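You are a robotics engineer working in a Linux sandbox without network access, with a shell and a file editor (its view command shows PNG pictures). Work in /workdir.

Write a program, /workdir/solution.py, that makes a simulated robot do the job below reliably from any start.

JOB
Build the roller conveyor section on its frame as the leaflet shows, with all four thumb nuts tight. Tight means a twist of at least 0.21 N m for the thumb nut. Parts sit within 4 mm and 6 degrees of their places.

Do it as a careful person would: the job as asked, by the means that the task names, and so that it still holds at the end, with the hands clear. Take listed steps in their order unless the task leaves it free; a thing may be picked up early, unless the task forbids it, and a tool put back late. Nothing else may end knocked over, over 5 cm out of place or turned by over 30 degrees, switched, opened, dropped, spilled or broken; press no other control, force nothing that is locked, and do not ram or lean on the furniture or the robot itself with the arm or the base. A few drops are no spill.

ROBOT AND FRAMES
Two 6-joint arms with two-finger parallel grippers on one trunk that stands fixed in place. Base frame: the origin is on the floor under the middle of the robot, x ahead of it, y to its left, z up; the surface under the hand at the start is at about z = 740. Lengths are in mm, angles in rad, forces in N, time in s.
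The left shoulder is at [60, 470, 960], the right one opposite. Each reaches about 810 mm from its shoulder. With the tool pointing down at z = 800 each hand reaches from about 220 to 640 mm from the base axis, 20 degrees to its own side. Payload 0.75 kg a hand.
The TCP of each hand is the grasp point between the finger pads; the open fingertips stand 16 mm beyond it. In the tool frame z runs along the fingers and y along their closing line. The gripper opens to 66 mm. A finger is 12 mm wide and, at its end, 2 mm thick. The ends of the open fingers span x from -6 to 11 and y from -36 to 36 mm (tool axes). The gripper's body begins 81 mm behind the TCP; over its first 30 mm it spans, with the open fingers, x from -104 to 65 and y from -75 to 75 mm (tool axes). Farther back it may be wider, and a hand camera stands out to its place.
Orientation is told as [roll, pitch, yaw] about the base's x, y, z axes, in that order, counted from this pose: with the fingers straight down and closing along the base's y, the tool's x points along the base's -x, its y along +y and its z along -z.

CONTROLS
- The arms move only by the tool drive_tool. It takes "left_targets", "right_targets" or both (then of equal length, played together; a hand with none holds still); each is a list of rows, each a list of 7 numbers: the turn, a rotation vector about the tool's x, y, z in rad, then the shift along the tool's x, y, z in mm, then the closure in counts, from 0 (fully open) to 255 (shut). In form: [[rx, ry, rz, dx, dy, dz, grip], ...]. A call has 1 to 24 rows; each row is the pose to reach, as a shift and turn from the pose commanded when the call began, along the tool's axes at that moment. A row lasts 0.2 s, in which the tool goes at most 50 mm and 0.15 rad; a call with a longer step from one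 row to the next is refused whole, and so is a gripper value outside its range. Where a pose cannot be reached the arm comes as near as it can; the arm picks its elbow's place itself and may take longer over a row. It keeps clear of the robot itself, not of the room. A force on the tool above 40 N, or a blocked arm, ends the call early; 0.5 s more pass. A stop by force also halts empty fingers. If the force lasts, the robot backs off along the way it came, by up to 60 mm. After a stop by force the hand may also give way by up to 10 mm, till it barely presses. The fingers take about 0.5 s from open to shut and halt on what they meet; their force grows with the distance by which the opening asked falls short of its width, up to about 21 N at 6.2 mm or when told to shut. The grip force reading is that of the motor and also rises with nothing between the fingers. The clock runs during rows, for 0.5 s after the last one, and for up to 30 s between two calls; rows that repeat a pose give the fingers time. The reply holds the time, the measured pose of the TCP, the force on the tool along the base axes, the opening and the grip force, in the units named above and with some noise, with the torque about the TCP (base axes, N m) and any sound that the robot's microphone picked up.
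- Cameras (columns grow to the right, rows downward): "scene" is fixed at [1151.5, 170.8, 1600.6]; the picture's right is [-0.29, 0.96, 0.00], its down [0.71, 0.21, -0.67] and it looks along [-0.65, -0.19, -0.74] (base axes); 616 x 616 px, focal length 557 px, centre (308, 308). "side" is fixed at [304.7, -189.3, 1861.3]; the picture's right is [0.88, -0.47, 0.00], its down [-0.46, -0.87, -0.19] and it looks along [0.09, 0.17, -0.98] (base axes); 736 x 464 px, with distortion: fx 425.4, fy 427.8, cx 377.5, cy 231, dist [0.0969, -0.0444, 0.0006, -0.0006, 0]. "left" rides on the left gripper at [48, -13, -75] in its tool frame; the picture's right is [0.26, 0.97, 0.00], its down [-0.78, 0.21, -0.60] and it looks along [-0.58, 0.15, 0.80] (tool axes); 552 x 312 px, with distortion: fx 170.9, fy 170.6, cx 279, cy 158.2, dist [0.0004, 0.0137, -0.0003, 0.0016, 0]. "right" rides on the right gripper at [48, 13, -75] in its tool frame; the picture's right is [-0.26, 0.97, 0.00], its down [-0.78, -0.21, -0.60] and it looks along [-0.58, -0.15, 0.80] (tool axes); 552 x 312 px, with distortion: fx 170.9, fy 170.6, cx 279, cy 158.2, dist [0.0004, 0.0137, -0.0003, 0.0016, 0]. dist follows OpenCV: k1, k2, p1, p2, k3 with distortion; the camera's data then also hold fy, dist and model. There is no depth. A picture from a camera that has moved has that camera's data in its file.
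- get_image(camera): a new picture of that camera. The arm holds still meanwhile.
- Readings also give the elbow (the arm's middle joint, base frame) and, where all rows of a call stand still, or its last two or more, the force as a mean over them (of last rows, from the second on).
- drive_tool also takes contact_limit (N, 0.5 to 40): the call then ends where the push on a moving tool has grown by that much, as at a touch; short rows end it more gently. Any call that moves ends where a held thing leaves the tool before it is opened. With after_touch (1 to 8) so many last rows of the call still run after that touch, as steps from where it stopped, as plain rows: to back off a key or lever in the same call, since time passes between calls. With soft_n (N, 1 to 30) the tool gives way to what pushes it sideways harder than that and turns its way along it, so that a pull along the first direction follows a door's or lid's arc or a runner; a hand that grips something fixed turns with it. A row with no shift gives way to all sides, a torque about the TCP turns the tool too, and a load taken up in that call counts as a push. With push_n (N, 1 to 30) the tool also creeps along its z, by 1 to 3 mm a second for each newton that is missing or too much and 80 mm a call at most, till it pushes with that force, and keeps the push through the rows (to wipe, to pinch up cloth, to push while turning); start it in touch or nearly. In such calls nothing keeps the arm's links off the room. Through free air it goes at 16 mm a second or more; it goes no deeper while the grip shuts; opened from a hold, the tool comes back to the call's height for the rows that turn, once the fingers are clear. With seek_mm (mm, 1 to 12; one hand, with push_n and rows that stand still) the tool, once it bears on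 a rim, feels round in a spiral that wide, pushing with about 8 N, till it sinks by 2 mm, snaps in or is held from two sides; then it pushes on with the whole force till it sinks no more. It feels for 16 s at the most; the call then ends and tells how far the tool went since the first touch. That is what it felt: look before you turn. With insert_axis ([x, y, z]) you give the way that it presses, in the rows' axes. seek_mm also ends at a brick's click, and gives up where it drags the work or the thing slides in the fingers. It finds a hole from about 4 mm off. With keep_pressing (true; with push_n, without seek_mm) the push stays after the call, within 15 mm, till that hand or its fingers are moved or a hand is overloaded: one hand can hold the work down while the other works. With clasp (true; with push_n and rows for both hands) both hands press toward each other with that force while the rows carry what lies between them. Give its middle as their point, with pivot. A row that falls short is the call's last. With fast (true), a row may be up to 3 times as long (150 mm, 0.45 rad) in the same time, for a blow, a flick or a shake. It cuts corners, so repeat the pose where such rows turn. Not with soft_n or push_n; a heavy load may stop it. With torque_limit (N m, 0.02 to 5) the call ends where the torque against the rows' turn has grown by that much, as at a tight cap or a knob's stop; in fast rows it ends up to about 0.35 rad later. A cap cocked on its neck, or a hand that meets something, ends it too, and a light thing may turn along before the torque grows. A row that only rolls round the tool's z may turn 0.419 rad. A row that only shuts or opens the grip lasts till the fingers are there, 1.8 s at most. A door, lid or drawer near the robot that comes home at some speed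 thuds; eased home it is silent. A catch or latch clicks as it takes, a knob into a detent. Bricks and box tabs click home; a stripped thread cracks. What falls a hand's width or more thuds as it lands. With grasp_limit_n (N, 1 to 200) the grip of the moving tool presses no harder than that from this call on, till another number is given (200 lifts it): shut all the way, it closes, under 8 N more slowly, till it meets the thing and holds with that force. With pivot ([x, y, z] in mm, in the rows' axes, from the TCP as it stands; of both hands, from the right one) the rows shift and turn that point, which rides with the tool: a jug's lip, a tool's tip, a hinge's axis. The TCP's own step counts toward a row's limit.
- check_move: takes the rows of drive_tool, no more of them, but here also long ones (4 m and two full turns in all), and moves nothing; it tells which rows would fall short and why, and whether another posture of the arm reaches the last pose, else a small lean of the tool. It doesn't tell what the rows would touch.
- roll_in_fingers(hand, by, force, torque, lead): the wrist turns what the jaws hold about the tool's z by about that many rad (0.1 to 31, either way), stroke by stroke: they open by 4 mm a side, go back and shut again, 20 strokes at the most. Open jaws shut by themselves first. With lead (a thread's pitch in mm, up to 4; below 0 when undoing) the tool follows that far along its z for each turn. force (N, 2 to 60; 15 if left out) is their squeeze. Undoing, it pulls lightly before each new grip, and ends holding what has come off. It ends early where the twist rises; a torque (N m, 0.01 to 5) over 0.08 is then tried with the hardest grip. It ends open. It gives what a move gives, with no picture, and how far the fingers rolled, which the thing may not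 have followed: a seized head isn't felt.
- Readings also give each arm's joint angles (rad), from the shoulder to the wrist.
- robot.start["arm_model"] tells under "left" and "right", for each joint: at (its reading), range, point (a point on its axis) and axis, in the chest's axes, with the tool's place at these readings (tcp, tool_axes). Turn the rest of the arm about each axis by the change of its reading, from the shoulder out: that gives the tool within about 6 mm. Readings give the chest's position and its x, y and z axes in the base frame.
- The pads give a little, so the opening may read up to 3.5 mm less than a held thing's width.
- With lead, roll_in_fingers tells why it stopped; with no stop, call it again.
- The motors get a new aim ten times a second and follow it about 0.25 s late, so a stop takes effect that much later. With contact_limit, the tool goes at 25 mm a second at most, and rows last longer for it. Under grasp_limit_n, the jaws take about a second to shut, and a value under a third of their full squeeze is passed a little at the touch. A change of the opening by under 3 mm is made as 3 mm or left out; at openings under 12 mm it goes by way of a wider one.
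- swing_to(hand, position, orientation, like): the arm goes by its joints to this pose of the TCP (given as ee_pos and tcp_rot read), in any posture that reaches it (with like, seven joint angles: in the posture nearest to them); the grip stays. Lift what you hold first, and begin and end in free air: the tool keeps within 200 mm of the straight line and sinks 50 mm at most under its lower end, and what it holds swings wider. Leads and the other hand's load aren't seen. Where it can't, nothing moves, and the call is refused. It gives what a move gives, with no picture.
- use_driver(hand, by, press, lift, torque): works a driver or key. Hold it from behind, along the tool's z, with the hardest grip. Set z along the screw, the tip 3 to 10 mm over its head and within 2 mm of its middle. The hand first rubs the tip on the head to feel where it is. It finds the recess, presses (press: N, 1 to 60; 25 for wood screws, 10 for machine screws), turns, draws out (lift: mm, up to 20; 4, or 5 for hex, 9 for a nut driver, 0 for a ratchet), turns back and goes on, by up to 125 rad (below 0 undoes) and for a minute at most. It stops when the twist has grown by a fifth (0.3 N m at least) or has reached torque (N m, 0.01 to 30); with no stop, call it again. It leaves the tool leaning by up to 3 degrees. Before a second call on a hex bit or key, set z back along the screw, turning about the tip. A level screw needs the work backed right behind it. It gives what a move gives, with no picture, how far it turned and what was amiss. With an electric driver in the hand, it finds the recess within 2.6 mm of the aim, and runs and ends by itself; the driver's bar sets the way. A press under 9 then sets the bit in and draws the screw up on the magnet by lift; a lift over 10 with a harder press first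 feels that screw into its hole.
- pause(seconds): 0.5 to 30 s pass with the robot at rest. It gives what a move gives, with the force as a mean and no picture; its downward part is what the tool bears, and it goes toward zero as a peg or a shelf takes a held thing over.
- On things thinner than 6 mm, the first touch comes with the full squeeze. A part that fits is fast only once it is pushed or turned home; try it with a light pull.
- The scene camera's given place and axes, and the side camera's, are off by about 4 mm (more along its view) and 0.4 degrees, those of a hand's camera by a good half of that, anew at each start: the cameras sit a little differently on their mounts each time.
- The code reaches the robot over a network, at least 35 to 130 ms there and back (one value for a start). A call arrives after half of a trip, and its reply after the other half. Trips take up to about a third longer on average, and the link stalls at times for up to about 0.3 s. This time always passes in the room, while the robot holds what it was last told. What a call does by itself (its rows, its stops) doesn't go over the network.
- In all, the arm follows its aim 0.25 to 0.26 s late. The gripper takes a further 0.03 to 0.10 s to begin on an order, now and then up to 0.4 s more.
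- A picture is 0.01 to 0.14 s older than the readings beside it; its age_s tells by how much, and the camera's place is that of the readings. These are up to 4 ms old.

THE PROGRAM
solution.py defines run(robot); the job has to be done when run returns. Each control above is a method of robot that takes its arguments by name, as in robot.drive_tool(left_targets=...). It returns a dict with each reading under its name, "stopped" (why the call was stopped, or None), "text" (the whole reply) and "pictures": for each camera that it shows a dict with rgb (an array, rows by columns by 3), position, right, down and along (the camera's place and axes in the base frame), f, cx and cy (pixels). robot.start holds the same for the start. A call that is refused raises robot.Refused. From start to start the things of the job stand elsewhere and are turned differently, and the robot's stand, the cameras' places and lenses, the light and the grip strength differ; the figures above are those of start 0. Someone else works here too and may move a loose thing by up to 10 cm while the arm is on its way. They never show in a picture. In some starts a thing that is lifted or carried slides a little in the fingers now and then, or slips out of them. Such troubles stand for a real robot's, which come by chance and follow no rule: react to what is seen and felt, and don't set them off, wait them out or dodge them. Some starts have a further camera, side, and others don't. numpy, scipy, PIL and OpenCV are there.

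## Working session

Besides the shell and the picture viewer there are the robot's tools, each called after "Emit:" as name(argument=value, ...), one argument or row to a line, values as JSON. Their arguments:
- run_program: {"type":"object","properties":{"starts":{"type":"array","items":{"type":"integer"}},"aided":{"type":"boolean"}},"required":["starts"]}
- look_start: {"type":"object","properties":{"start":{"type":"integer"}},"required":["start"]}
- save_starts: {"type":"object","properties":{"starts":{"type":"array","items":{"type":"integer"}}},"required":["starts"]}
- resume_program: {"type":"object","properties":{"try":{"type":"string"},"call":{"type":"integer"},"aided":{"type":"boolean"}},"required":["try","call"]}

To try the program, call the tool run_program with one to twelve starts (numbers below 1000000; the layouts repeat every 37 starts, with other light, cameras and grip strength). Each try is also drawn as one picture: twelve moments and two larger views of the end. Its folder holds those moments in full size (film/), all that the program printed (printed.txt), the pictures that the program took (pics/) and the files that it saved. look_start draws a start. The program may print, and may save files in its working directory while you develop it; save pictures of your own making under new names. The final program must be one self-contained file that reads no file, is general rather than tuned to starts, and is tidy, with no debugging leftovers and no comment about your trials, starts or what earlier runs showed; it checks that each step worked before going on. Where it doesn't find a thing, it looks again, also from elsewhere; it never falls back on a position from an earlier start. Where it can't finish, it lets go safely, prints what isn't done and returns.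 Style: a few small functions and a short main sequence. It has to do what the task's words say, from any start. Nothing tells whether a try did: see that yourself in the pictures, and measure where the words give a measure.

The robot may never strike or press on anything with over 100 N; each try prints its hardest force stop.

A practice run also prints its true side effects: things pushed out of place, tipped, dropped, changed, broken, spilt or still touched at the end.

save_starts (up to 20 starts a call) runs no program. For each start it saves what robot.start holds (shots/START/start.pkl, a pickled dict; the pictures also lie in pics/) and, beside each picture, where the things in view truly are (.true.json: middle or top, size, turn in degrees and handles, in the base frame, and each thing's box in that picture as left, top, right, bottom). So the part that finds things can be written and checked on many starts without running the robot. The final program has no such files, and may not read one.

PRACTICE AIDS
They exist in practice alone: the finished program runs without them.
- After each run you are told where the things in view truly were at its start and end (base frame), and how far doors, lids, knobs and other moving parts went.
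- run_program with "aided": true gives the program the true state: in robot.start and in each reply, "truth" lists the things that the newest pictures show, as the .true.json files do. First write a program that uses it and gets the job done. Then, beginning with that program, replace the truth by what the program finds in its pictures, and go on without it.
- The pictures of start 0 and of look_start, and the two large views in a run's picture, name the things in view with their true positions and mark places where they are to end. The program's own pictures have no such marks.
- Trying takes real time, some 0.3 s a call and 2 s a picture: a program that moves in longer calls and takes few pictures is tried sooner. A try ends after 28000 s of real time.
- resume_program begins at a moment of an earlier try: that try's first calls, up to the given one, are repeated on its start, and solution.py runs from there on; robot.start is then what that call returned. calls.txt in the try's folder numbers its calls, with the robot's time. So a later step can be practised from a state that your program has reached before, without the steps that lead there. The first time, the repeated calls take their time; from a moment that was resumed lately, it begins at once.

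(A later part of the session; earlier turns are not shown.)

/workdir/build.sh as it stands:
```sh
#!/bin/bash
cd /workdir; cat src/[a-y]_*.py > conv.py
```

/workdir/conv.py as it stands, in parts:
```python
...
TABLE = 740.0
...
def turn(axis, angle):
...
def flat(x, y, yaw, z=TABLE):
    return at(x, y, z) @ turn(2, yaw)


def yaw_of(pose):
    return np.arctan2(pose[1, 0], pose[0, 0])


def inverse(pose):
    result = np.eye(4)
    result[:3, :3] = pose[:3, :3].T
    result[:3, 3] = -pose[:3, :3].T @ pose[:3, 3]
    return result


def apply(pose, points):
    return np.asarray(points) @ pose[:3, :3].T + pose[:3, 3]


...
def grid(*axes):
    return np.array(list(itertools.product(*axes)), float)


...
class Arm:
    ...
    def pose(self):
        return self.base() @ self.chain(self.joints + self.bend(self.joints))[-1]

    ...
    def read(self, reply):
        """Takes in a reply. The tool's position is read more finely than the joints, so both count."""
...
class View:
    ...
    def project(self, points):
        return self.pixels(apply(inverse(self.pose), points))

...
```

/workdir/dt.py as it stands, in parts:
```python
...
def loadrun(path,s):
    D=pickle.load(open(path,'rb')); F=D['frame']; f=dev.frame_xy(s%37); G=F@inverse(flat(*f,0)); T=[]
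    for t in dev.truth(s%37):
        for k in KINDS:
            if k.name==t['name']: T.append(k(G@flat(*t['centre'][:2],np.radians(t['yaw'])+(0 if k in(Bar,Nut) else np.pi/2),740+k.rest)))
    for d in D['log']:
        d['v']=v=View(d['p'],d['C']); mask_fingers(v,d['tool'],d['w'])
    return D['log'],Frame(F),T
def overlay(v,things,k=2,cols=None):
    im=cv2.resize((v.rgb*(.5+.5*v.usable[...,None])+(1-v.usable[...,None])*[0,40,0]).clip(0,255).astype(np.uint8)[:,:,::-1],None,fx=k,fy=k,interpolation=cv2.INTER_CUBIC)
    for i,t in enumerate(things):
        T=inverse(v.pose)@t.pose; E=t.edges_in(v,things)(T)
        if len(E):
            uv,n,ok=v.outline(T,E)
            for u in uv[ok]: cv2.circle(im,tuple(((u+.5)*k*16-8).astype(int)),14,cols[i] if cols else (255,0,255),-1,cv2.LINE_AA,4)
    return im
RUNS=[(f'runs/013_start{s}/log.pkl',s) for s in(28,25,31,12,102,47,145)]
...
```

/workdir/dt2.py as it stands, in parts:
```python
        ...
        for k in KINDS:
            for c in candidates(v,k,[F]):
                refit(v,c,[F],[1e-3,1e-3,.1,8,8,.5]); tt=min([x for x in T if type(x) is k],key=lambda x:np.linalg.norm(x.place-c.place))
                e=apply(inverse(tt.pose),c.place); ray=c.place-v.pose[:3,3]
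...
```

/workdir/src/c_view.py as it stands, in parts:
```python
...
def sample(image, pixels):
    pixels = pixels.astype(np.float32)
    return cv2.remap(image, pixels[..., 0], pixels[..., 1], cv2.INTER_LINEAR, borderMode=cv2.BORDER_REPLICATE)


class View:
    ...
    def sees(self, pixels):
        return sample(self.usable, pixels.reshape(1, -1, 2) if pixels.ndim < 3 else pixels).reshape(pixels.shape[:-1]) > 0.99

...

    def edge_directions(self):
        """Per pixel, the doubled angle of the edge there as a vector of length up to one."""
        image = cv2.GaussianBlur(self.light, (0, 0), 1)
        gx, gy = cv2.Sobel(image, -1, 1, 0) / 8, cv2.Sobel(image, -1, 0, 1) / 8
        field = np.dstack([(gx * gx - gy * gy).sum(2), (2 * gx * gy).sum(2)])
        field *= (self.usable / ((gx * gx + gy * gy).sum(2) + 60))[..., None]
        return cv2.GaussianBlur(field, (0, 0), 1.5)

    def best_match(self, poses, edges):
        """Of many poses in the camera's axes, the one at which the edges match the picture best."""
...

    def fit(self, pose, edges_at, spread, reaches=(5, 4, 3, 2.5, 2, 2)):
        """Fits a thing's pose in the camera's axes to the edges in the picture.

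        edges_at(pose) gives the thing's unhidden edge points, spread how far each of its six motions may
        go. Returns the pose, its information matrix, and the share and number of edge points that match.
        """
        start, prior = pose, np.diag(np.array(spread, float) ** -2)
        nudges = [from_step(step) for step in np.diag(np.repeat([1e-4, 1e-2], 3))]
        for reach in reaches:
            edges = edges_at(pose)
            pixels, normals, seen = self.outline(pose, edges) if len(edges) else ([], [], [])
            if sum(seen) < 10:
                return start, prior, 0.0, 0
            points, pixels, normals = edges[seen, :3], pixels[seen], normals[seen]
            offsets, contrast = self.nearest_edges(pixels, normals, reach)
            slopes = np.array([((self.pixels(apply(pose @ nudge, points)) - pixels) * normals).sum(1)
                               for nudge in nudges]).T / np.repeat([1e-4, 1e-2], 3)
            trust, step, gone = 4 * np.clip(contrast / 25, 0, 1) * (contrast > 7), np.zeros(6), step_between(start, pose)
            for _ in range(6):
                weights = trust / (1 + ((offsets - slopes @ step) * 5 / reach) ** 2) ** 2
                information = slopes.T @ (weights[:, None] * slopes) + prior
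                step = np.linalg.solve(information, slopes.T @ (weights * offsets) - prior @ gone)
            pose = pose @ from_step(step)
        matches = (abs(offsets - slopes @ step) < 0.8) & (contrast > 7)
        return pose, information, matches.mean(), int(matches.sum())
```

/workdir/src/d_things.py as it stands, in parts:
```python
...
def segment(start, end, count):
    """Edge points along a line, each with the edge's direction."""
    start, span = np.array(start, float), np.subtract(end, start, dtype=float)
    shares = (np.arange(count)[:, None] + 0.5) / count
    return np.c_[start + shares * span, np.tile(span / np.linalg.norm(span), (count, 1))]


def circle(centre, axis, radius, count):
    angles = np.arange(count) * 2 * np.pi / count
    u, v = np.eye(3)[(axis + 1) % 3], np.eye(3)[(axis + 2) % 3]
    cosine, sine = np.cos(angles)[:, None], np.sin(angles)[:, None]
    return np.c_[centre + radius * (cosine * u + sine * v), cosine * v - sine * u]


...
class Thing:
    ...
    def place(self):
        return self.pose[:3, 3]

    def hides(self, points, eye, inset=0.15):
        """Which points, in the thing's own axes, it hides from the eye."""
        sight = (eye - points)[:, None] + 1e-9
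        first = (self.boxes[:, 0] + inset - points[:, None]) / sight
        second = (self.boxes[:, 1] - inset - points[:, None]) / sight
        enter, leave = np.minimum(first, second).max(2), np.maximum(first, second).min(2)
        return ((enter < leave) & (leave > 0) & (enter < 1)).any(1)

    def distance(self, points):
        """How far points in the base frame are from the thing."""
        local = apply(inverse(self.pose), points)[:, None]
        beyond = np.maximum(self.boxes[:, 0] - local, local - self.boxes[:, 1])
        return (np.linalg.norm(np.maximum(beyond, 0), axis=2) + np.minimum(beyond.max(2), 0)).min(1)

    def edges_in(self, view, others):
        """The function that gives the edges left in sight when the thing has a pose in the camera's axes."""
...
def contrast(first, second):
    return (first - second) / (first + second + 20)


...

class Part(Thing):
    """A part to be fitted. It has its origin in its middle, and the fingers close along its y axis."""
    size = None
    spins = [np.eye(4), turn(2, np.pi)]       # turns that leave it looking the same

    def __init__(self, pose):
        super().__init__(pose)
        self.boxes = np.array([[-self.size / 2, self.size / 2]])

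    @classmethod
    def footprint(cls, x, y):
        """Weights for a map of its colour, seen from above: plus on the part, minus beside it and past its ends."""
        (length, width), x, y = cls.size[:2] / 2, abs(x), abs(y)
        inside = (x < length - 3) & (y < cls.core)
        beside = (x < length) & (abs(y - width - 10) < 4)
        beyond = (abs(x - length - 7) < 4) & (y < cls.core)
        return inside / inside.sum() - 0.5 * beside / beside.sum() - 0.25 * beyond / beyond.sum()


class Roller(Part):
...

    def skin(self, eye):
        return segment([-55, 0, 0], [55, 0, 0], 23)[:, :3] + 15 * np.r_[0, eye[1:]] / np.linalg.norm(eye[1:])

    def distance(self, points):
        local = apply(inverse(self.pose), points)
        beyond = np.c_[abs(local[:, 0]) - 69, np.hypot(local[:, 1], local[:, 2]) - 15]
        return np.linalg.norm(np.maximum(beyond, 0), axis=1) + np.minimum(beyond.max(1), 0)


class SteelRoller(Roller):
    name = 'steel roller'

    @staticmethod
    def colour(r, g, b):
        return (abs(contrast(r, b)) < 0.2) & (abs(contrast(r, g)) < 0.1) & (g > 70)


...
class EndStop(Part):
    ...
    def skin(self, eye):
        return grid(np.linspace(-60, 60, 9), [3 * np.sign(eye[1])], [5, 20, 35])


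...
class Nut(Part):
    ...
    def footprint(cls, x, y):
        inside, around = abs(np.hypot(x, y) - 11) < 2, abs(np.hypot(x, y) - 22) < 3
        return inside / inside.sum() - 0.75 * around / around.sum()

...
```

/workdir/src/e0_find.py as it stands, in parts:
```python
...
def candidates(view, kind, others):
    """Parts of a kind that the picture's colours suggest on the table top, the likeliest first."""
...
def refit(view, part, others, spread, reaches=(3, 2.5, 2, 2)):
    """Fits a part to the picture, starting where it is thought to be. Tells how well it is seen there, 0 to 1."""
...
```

```bash
cd /workdir; mv src/e0_find.py src/e_find.py; mv src/e_cell.py src/f_calib.py; ./build.sh; python3 dt2.py
```

```text
28 10.617923259735107
25 10.443013191223145
31 10.542796850204468
12 10.792149305343628
102 11.228009700775146
47 10.818602561950684
145 10.785995483398438
steel roller 75 893 score share count colour sight angle fdist ex ey eyaw
[[  0.71   0.19  16.     1.     0.67   6.86 119.2   -7.13  -6.3   -5.01]
 [  0.86   0.24  21.     1.     1.     8.83 123.58  -5.74  -4.38  -4.03]
 [  0.91   0.42  38.     1.     1.    24.06 129.62  -0.09  -0.24   2.38]
 [  0.94   0.54  51.6    1.     1.    37.14 137.79   6.02   4.49   3.77]
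 [  0.96   0.65  58.04   1.     1.    51.1  142.02   7.08   6.05   4.34]]
bad [[   0.57    0.05    2.      0.      0.     26.13   -0.55 -541.7  -139.51  -81.92]
 [   0.65    0.32   22.      1.      1.     42.53   60.15 -263.33  -28.57    1.48]
 [   0.82    0.51   40.      1.      1.     50.92  225.51  297.37   37.22   87.49]
 [   0.97    0.79   69.      1.      1.     56.22  587.95 1043.79  331.4    90.  ]]
brake roller 56 14 score share count colour sight angle fdist ex ey eyaw
[[  0.73   0.19   9.6    1.     1.    11.48 124.71  -0.87  -4.13  -4.69]
 [  0.8    0.37  22.     1.     1.    13.52 125.39  -0.58  -2.79  -1.25]
 [  0.98   0.57  53.     1.     1.    24.03 126.66   0.24  -0.3    2.5 ]
 [  1.     0.75  69.5    1.     1.    35.68 131.26   5.46   1.39   4.11]
 [  1.     0.82  78.3    1.     1.    45.89 132.82   7.3    2.17   5.17]]
bad [[  0.75   0.35  26.1    0.91   1.    36.29 133.81   8.2   -1.3   -3.72]
 [  0.87   0.52  44.     1.     1.    50.16 135.98  10.1    0.79   0.26]
 [  0.9    0.58  49.7    1.     1.    52.57 143.07  16.73   2.03   2.04]
 [  0.98   0.62  53.     1.     1.    53.57 196.82  71.48   3.31   2.74]]
end stop 21 36 score share count colour sight angle fdist ex ey eyaw
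[[  0.75   0.59  41.4    0.81   1.    10.18 199.02  -4.38  -2.49  -2.41]
 [  0.77   0.68  49.     0.89   1.    10.62 200.78  -3.64  -0.55  -0.32]
 [  0.91   0.9   60.     1.     1.    14.16 202.32  -1.77   0.1   -0.04]
 [  0.94   0.98  77.     1.     1.    39.71 203.05  -0.02   1.52   0.13]
 [  0.95   1.    82.2    1.     1.    40.4  204.2    1.77   2.71   1.05]]
bad [[  0.56   0.18  10.5    0.61   0.72   8.   120.11 -51.38   2.27 -80.48]
 [  0.62   0.34  22.5    0.78   1.    17.85 149.64  -9.02 655.25  82.24]
 [  0.71   0.52  43.     1.     1.    38.22 199.38   2.35 693.91  85.52]
 [  0.78   0.87  82.     1.     1.    55.66 218.12   4.92 697.9   89.14]]
guide bar 43 102 score share count colour sight angle fdist ex ey eyaw
[[  0.57   0.48  51.6    0.99   0.53   9.12  59.7   -0.97  -4.33  -0.61]
 [  0.59   0.61  65.     1.     0.53  14.24  61.45  -0.86  -1.33  -0.34]
 [  0.79   0.81 107.     1.     0.77  22.53 118.64  -0.38  -0.08   0.13]
 [  0.99   0.97 147.6    1.     1.    41.6  287.12   0.82   1.42   0.65]
 [  1.     1.   162.76   1.     1.    45.98 324.75   1.24   2.32   2.26]]
bad [[   0.57    0.1    16.      0.52    0.67   24.27  121.13 -252.79 -591.72  -85.76]
 [   0.63    0.27   36.5     1.      0.9    37.13  237.5     8.75   -0.9    -0.17]
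 [   0.72    0.62   71.9     1.      1.     48.5   545.43  304.9   831.59   77.09]
 [   0.93    0.95   90.      1.      1.     52.58  622.88  399.45  999.67   88.99]]
thumb nut 94 455 score share count colour sight angle fdist ex ey eyaw
[[  0.57   0.44  30.86   0.77   0.5    3.17  40.67  -2.19  -1.17 -86.96]
 [  0.71   0.6   38.3    0.92   1.    10.05  41.81  -0.68  -0.65 -72.19]
 [  0.93   0.91  65.     1.     1.    27.8   56.5    0.11   0.11  -1.68]
 [  0.98   0.99  71.     1.     1.    45.8  106.38   1.     0.75  87.81]
 [  0.99   0.99  71.14   1.     1.    50.49 258.92   1.74   1.69  88.65]]
bad [[   0.56    0.      0.      0.71    0.25   26.34   -5.94 -131.1  -219.39  -66.99]
 [   0.62    0.12    5.      1.      0.42   36.72   -2.44   64.11  -20.41   12.87]
 [   0.73    0.51   22.      1.      1.     46.47  191.97  209.66  213.72   88.31]
 [   0.86    0.75   38.      1.      1.     54.19  573.34  422.01  411.17   88.65]]
```

```bash
cd /workdir; cat > dt3.py <<'E'
from dt import *
L,F,T=loadrun(*RUNS[0]); ims=[]
for i in(9,8):
    v=L[i]['v']; cs=[c for k in(SteelRoller,BrakeRoller) for c in candidates(v,k,[F]) if 250<c.place[1]<400 and c.place[0]<680]
    for c in cs: refit(v,c,[F],[1e-3,1e-3,.1,8,8,.5]); print(c.name,c.place,yaw_of(c.pose),np.array(c.dbg),c.score)
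    u=v.project(np.array([500,345,761.])).astype(int); x0,y0=max(u[0]-70,0),max(u[1]-80,0)
    ims.append(overlay(v,cs,5)[y0*5:y0*5+750,x0*5:x0*5+700])
cv2.imwrite('v/g.png',np.hstack(ims))
E
python3 dt3.py
```

```text
steel roller [381.32 346.05 760.89] 1.628610456131724 [ 0.46 44.    1.    1.  ] 0.9281355
steel roller [546.49 346.32 761.  ] 1.5391201763580291 [ 0.42 29.    1.    1.  ] 0.90659493
steel roller [651.89 342.12 761.  ] 1.532571262751689 [ 0.2 20.   1.   1. ] 0.90657085
steel roller [496.21 346.63 760.84] 1.6168392503929787 [ 0.53 51.    1.    1.  ] 0.86272055
brake roller [439.19 346.47 760.83] 1.6396345358395608 [ 0.55 54.    1.    1.  ] 0.9935068
brake roller [595.87 347.01 760.9 ] 1.6518763974466477 [ 0.63 56.    1.    1.  ] 0.967005
steel roller [543.37 346.1  760.88] 1.6353247676021823 [ 0.46 45.    1.    1.  ] 0.9395135
steel roller [649.42 346.7  760.82] 1.6187755272110809 [ 0.52 51.    1.    1.  ] 0.9067021
brake roller [593.78 346.14 760.94] 1.6152081708215469 [ 0.6 59.   1.   1. ] 0.998268
```

View /workdir/v/g.png

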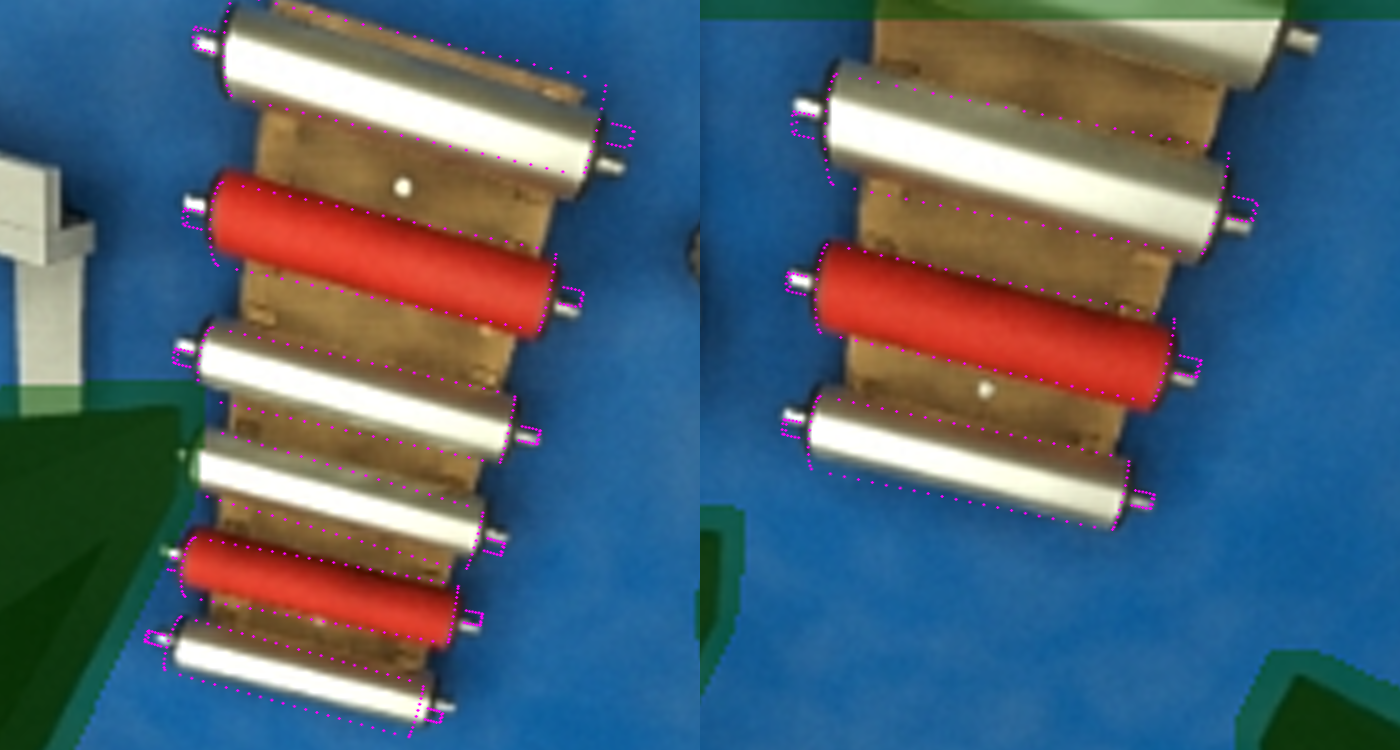

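```bash
cd /workdir; python3 - <<'E'
s=open('src/c_view.py').read()
i=s.index('    def edge_directions'); j=s.index('    def fit(')
s=s[:i]+'''    def best_match(self, poses, edges, blur):
        """Of many poses in the camera's axes, the one at which the edges run as those in the picture do."""
        image = cv2.GaussianBlur(self.light, (0, 0), 0.7 * blur)
        gx, gy = cv2.Sobel(image, -1, 1, 0) / 8, cv2.Sobel(image, -1, 0, 1) / 8
        field = np.dstack([(gx * gx - gy * gy).sum(2), (2 * gx * gy).sum(2)])
        field *= (self.usable / ((gx * gx + gy * gy).sum(2) + 150))[..., None]
        field, scores = cv2.GaussianBlur(field, (0, 0), blur), []
        edges = edges[::len(edges) // 150 + 1]
        for batch in np.array_split(poses, len(poses) // 2000 + 1):
            turns = batch[:, :3, :3].transpose(0, 2, 1)
            points = edges[:, :3] @ turns + batch[:, None, :3, 3]
            pixels = self.pixels(points)
            dx, dy = np.moveaxis(self.pixels(points + edges[:, 3:] @ turns) - pixels, -1, 0)
            doubled = np.stack([dy * dy - dx * dx, -2 * dx * dy], -1) / (dx * dx + dy * dy + 1e-9)[..., None]
            scores.append((sample(field, pixels) * doubled).sum(2).mean(1))
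        return poses[np.concatenate(scores).argmax()]

'''+s[j:]
open('src/c_view.py','w').write(s)

s=open('src/d_things.py').read()
s=s.replace('''    def skin(self, eye):
        return segment([-55, 0, 0], [55, 0, 0], 23)[:, :3] + 15 * np.r_[0, eye[1:]] / np.linalg.norm(eye[1:])
''','''    def marks(self, eye):
        facing = np.r_[0, eye[1:]] / np.linalg.norm(eye[1:])
        pins = grid([x for x in (-79, -77, -75, 75, 77, 79) if np.sign(x) * eye[0] > 69 - 0.4 * eye @ facing], [0], [0])
        return [(segment([-55, 0, 0], [55, 0, 0], 23)[:, :3] + 15 * facing, self.colour), (pins.reshape(-1, 3) + 3 * facing, is_steel)]
''')
s=s.replace('''    def skin(self, eye):
        return grid(np.linspace(-60, 60, 9), [3 * np.sign(eye[1])], [5, 20, 35])''','''    def marks(self, eye):
        return [(grid(np.linspace(-60, 60, 9), [3 * np.sign(eye[1])], [5, 20, 35]), self.colour)]''')
s=s.replace('''    def skin(self, eye):
        return grid(np.linspace(-140, 140, 15), [-9, 9], [8])''','''    def marks(self, eye):
        return [(grid(np.linspace(-140, 140, 15), [-9, 9], [8]), self.colour)]''')
s=s.replace('''    def skin(self, eye):
        return circle([0, 0, 8], 2, 10.5, 12)[:, :3]''','''    def marks(self, eye):
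        return [(circle([0, 0, 8], 2, 10.5, 12)[:, :3], self.colour), (circle([0, 0, 7.5], 2, 5.5, 12)[:, :3], is_brass)]''')
s=s.replace('''class SteelRoller(Roller):
    name = 'steel roller'

    @staticmethod
    def colour(r, g, b):
        return (abs(contrast(r, b)) < 0.2) & (abs(contrast(r, g)) < 0.1) & (g > 70)
''','''class SteelRoller(Roller):
    name = 'steel roller'
    colour = staticmethod(is_steel)
''')
s=s.replace('''class Part(Thing):''','''def is_steel(r, g, b):
    return (abs(contrast(r, b)) < 0.2) & (abs(contrast(r, g)) < 0.1) & (g > 70)


def is_brass(r, g, b):
    return (contrast(r, b) > 0.1) & (r > 85)


class Part(Thing):''')
open('src/d_things.py','w').write(s)
E
cat > src/e_find.py <<'E'

# ---------------------------------------------------------------- finding things

def poses_around(pose, xs, ys, yaws):
    """The pose, shifted along its own x and y and turned about its z in all the given ways."""
    shifts = grid(xs, ys, [0]) @ pose[:3, :3].T
    poses = np.repeat([pose @ turn(2, yaw) for yaw in yaws], len(shifts), axis=0)
    poses[:, :3, 3] += np.tile(shifts, (len(yaws), 1))
    return poses


def steps(reach, stride):
    return stride * np.arange(-round(reach / stride), round(reach / stride) + 1)


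def colour_share(view, points, colour, others):
    """Of the points that are in sight, the share that has a colour; and the share that is in sight."""
    if not len(points):
        return 1.0, 0.0
    pixels = view.project(points)
    seen = view.sees(pixels)
    for other in others:
        local = inverse(other.pose)
        seen &= ~other.hides(apply(local, points), apply(local, view.pose[:3, 3]))
    return (colour(*sample(view.rgb, pixels[None])[0].T)[seen].mean() if seen.any() else 1.0), seen.mean()


def candidates(view, kind):
    """Parts of a kind that the picture's colours suggest on the table top, the likeliest first."""
    cell, eye = (2.0 if kind is Nut else 3.0), view.pose[:3, 3]
    xs, ys = np.meshgrid(eye[0] + steps(450, cell), eye[1] + steps(450, cell), indexing='ij')
    coloured, chart, seen = kind.colour(*np.moveaxis(view.rgb, 2, 0)).astype(np.float32), 1, True
    for height in kind.heights:
        pixels = view.project(np.dstack([xs, ys, np.full_like(xs, TABLE + height)]))
        chart, seen = np.minimum(chart, sample(coloured, pixels)), seen & view.sees(pixels)
    chart = np.where(seen, chart, 0.4).astype(np.float32)
    u, v = np.meshgrid(*[steps(kind.size[0] / 2 + 14, cell)] * 2, indexing='ij')
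    yaws = [0] if kind is Nut else np.linspace(0, np.pi, int(kind.size[0] / 4.6), endpoint=False)
    scores = np.array([cv2.filter2D(chart, -1, kind.footprint(u * np.cos(a) + v * np.sin(a), v * np.cos(a) - u * np.sin(a)))
                       for a in yaws])
    best, found = scores.max(0), []
    peaks = np.argwhere((best > 0.6) & (best == cv2.dilate(best, np.ones((7, 7)))))
    for i, j in sorted(peaks, key=lambda peak: -best[tuple(peak)])[:200]:
        part = kind(flat(xs[i, j], ys[i, j], yaws[scores[:, i, j].argmax()], TABLE + kind.rest))
        part.score = best[i, j]
        if all(other.distance(part.place[None])[0] > 8 for other in found):
            found.append(part)
    return found


def refit(view, part, others, search=0, spread=(1e-3, 1e-3, 0.1, 5, 5, 0.5)):
    """Fits a part to the picture within `search` mm of where it is thought to be. Tells how well it shows, 0 to 1."""
    others = [other for other in others if other is not part]
    seen, edges_at = inverse(view.pose) @ part.pose, part.edges_in(view, others)
    if search and len(edges_at(seen)):
        yaws = [0] if isinstance(part, Nut) else steps(search, 1.5) * 1.5 / part.size[0]
        seen = view.best_match(poses_around(seen, steps(search, 1.5), steps(search, 1.5), yaws), edges_at(seen), 0.6)
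    seen, information, share, _ = view.fit(seen, edges_at, spread, (2.5, 2, 1.5, 1.5))
    part.pose = view.pose @ seen
    marks = [colour_share(view, apply(part.pose, points), colour, others) for points, colour in part.marks(inverse(seen)[:3, 3])]
    doubt = np.sqrt(np.diag(np.linalg.inv(information))[3:5].max())
    part.dbg = share, doubt, np.prod([m[0] for m in marks]), marks[0][1]
    return share * np.prod([mark[0] for mark in marks]) * (marks[0][1] > 0.3 and doubt < 1.5)


def on_table(view, part, frame):
    """Whether the table top shows around a part, and the part does not reach into the frame."""
    around = np.vstack([circle([x, 0, -part.rest], 2, 32, 12)[:, :3] for x in (-part.size[0] / 2, part.size[0] / 2)])
    spine = segment([-part.size[0] / 2, 0, 0], [part.size[0] / 2, 0, 0], 20)[:, :3]
    share, seen = colour_share(view, apply(part.pose, around), is_table, [frame])
    return share > 0.3 and seen > 0 and frame.distance(apply(part.pose, spine)).min() > 2.5

E
./build.sh; python3 - <<'E'
s=open('dt2.py').read()
s=s.replace("for c in candidates(v,k,[F]):\n                refit(v,c,[F],[1e-3,1e-3,.1,8,8,.5]);","for c in candidates(v,k):\n                if not on_table(v,c,F): continue\n                Q=refit(v,c,[F],9)\n                if Q<.15: continue\n                c.score=Q;")
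s=s.replace("score share count colour","Q share doubt colour")
open('dt2.py','w').write(s)
E
python3 dt2.py
```

```text
28 13.615219116210938
25 14.813064575195312
31 14.079810857772827
12 14.527113914489746
102 14.4905264377594
47 15.133173942565918
145 14.158540725708008
steel roller 87 96 Q share doubt colour sight angle fdist ex ey eyaw
[[  0.2    0.39   0.23   0.36   0.51  10.65 123.16  -2.55  -7.13  -3.16]
 [  0.27   0.45   0.27   0.5    1.    14.28 125.03  -0.83  -3.96  -1.6 ]
 [  0.62   0.64   0.38   1.     1.    25.83 126.91  -0.11  -0.3    0.2 ]
 [  0.8    0.8    0.64   1.     1.    45.24 135.16   0.68   3.87   3.19]
 [  0.86   0.86   0.81   1.     1.    53.57 137.04   1.35   5.89   4.36]]
bad [[   0.23    0.34    0.65    0.5     1.     26.45   18.63 -731.77 -130.22  -82.93]
 [   0.43    0.49    0.94    1.      1.     46.55   97.11 -359.49  -62.91   -0.02]
 [   0.63    0.63    1.28    1.      1.     51.31  315.77 -143.83  103.26   84.75]
 [   0.79    0.79    1.5     1.      1.     56.44  461.45  273.78  143.8    89.96]]
brake roller 65 0 Q share doubt colour sight angle fdist ex ey eyaw
[[  0.39   0.47   0.25   0.96   0.65  11.37 123.28  -2.83  -3.41  -1.27]
 [  0.61   0.62   0.26   1.     1.    14.31 123.96  -1.92  -0.86  -0.72]
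 [  0.71   0.72   0.41   1.     1.    29.12 125.9   -0.29   0.25   0.01]
 [  0.85   0.85   0.7    1.     1.    47.27 127.36   1.68   0.93   0.27]
 [  0.88   0.88   0.83   1.     1.    51.61 128.72   2.43   1.52   1.  ]]
end stop 7 4 Q share doubt colour sight angle fdist ex ey eyaw
[[  0.78   0.78   0.35   1.     1.    15.09 200.3   -3.1   -0.36  -0.31]
 [  0.79   0.79   0.36   1.     1.    27.39 200.31  -2.77   0.47  -0.18]
 [  0.83   0.83   0.38   1.     1.    39.02 200.82  -1.57   1.53   0.05]
 [  0.87   0.87   0.83   1.     1.    40.16 201.85  -1.02   1.99   0.2 ]
 [  0.9    0.9    1.34   1.     1.    40.64 202.8   -0.55   2.01   0.28]]
bad [[  0.2    0.34   0.77   0.46   0.84   7.38 153.07 -52.25 180.22  87.82]
 [  0.23   0.46   0.88   0.6    1.    19.03 160.64 -40.07 681.47  89.74]
 [  0.36   0.52   1.27   0.84   1.    47.1  209.3  -10.79 687.1   89.89]
 [  0.41   0.54   1.41   0.89   1.    54.17 230.01   1.67 687.27  89.94]]
guide bar 44 23 Q share doubt colour sight angle fdist ex ey eyaw
[[  0.64   0.64   0.2    1.     0.53   7.57  58.79  -1.2   -1.5   -0.68]
 [  0.7    0.7    0.22   1.     0.58  11.49  60.77  -0.86  -0.93  -0.44]
 [  0.81   0.81   0.34   1.     0.83  21.34 118.69  -0.28   0.15   0.13]
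 [  0.97   0.97   0.49   1.     1.    32.31 286.94   0.82   0.72   0.49]
 [  1.     1.     0.52   1.     1.    45.22 324.23   1.27   1.43   0.66]]
bad [[   0.23    0.24    0.47    0.97    0.81   25.17  170.57 -272.35 -422.68  -87.98]
 [   0.31    0.33    0.67    1.      0.9    32.53  228.32 -115.25    0.63  -74.61]
 [   0.48    0.49    1.32    1.      1.     47.73  542.67  161.44  820.76   77.63]
 [   0.77    0.77    1.38    1.      1.     49.75  544.18  206.83  999.77   81.15]]
thumb nut 90 4 Q share doubt colour sight angle fdist ex ey eyaw
[[  0.38   0.46   0.23   0.45   0.73   2.99  41.02  -1.35  -1.13 -86.96]
 [  0.54   0.66   0.25   0.92   1.     9.95  42.13  -0.64  -0.66 -72.19]
 [  0.9    0.93   0.35   1.     1.    26.88  56.09   0.06   0.15  -2.82]
 [  0.99   0.99   0.73   1.     1.    45.93 117.18   0.96   0.8   84.28]
 [  1.     1.     1.04   1.     1.    50.45 258.98   1.62   1.72  88.65]]
bad [[   0.18    0.33    0.46    0.44    1.     27.88  103.65 -129.36 -153.31  -52.43]
 [   0.25    0.38    0.57    0.71    1.     33.25  170.47  -57.57    3.73  -20.81]
 [   0.33    0.42    0.6     0.95    1.     35.01  182.7   109.86  157.76   -4.96]
 [   0.36    0.43    0.6     1.      1.     35.51  187.15  163.5   159.78   -4.96]]
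```

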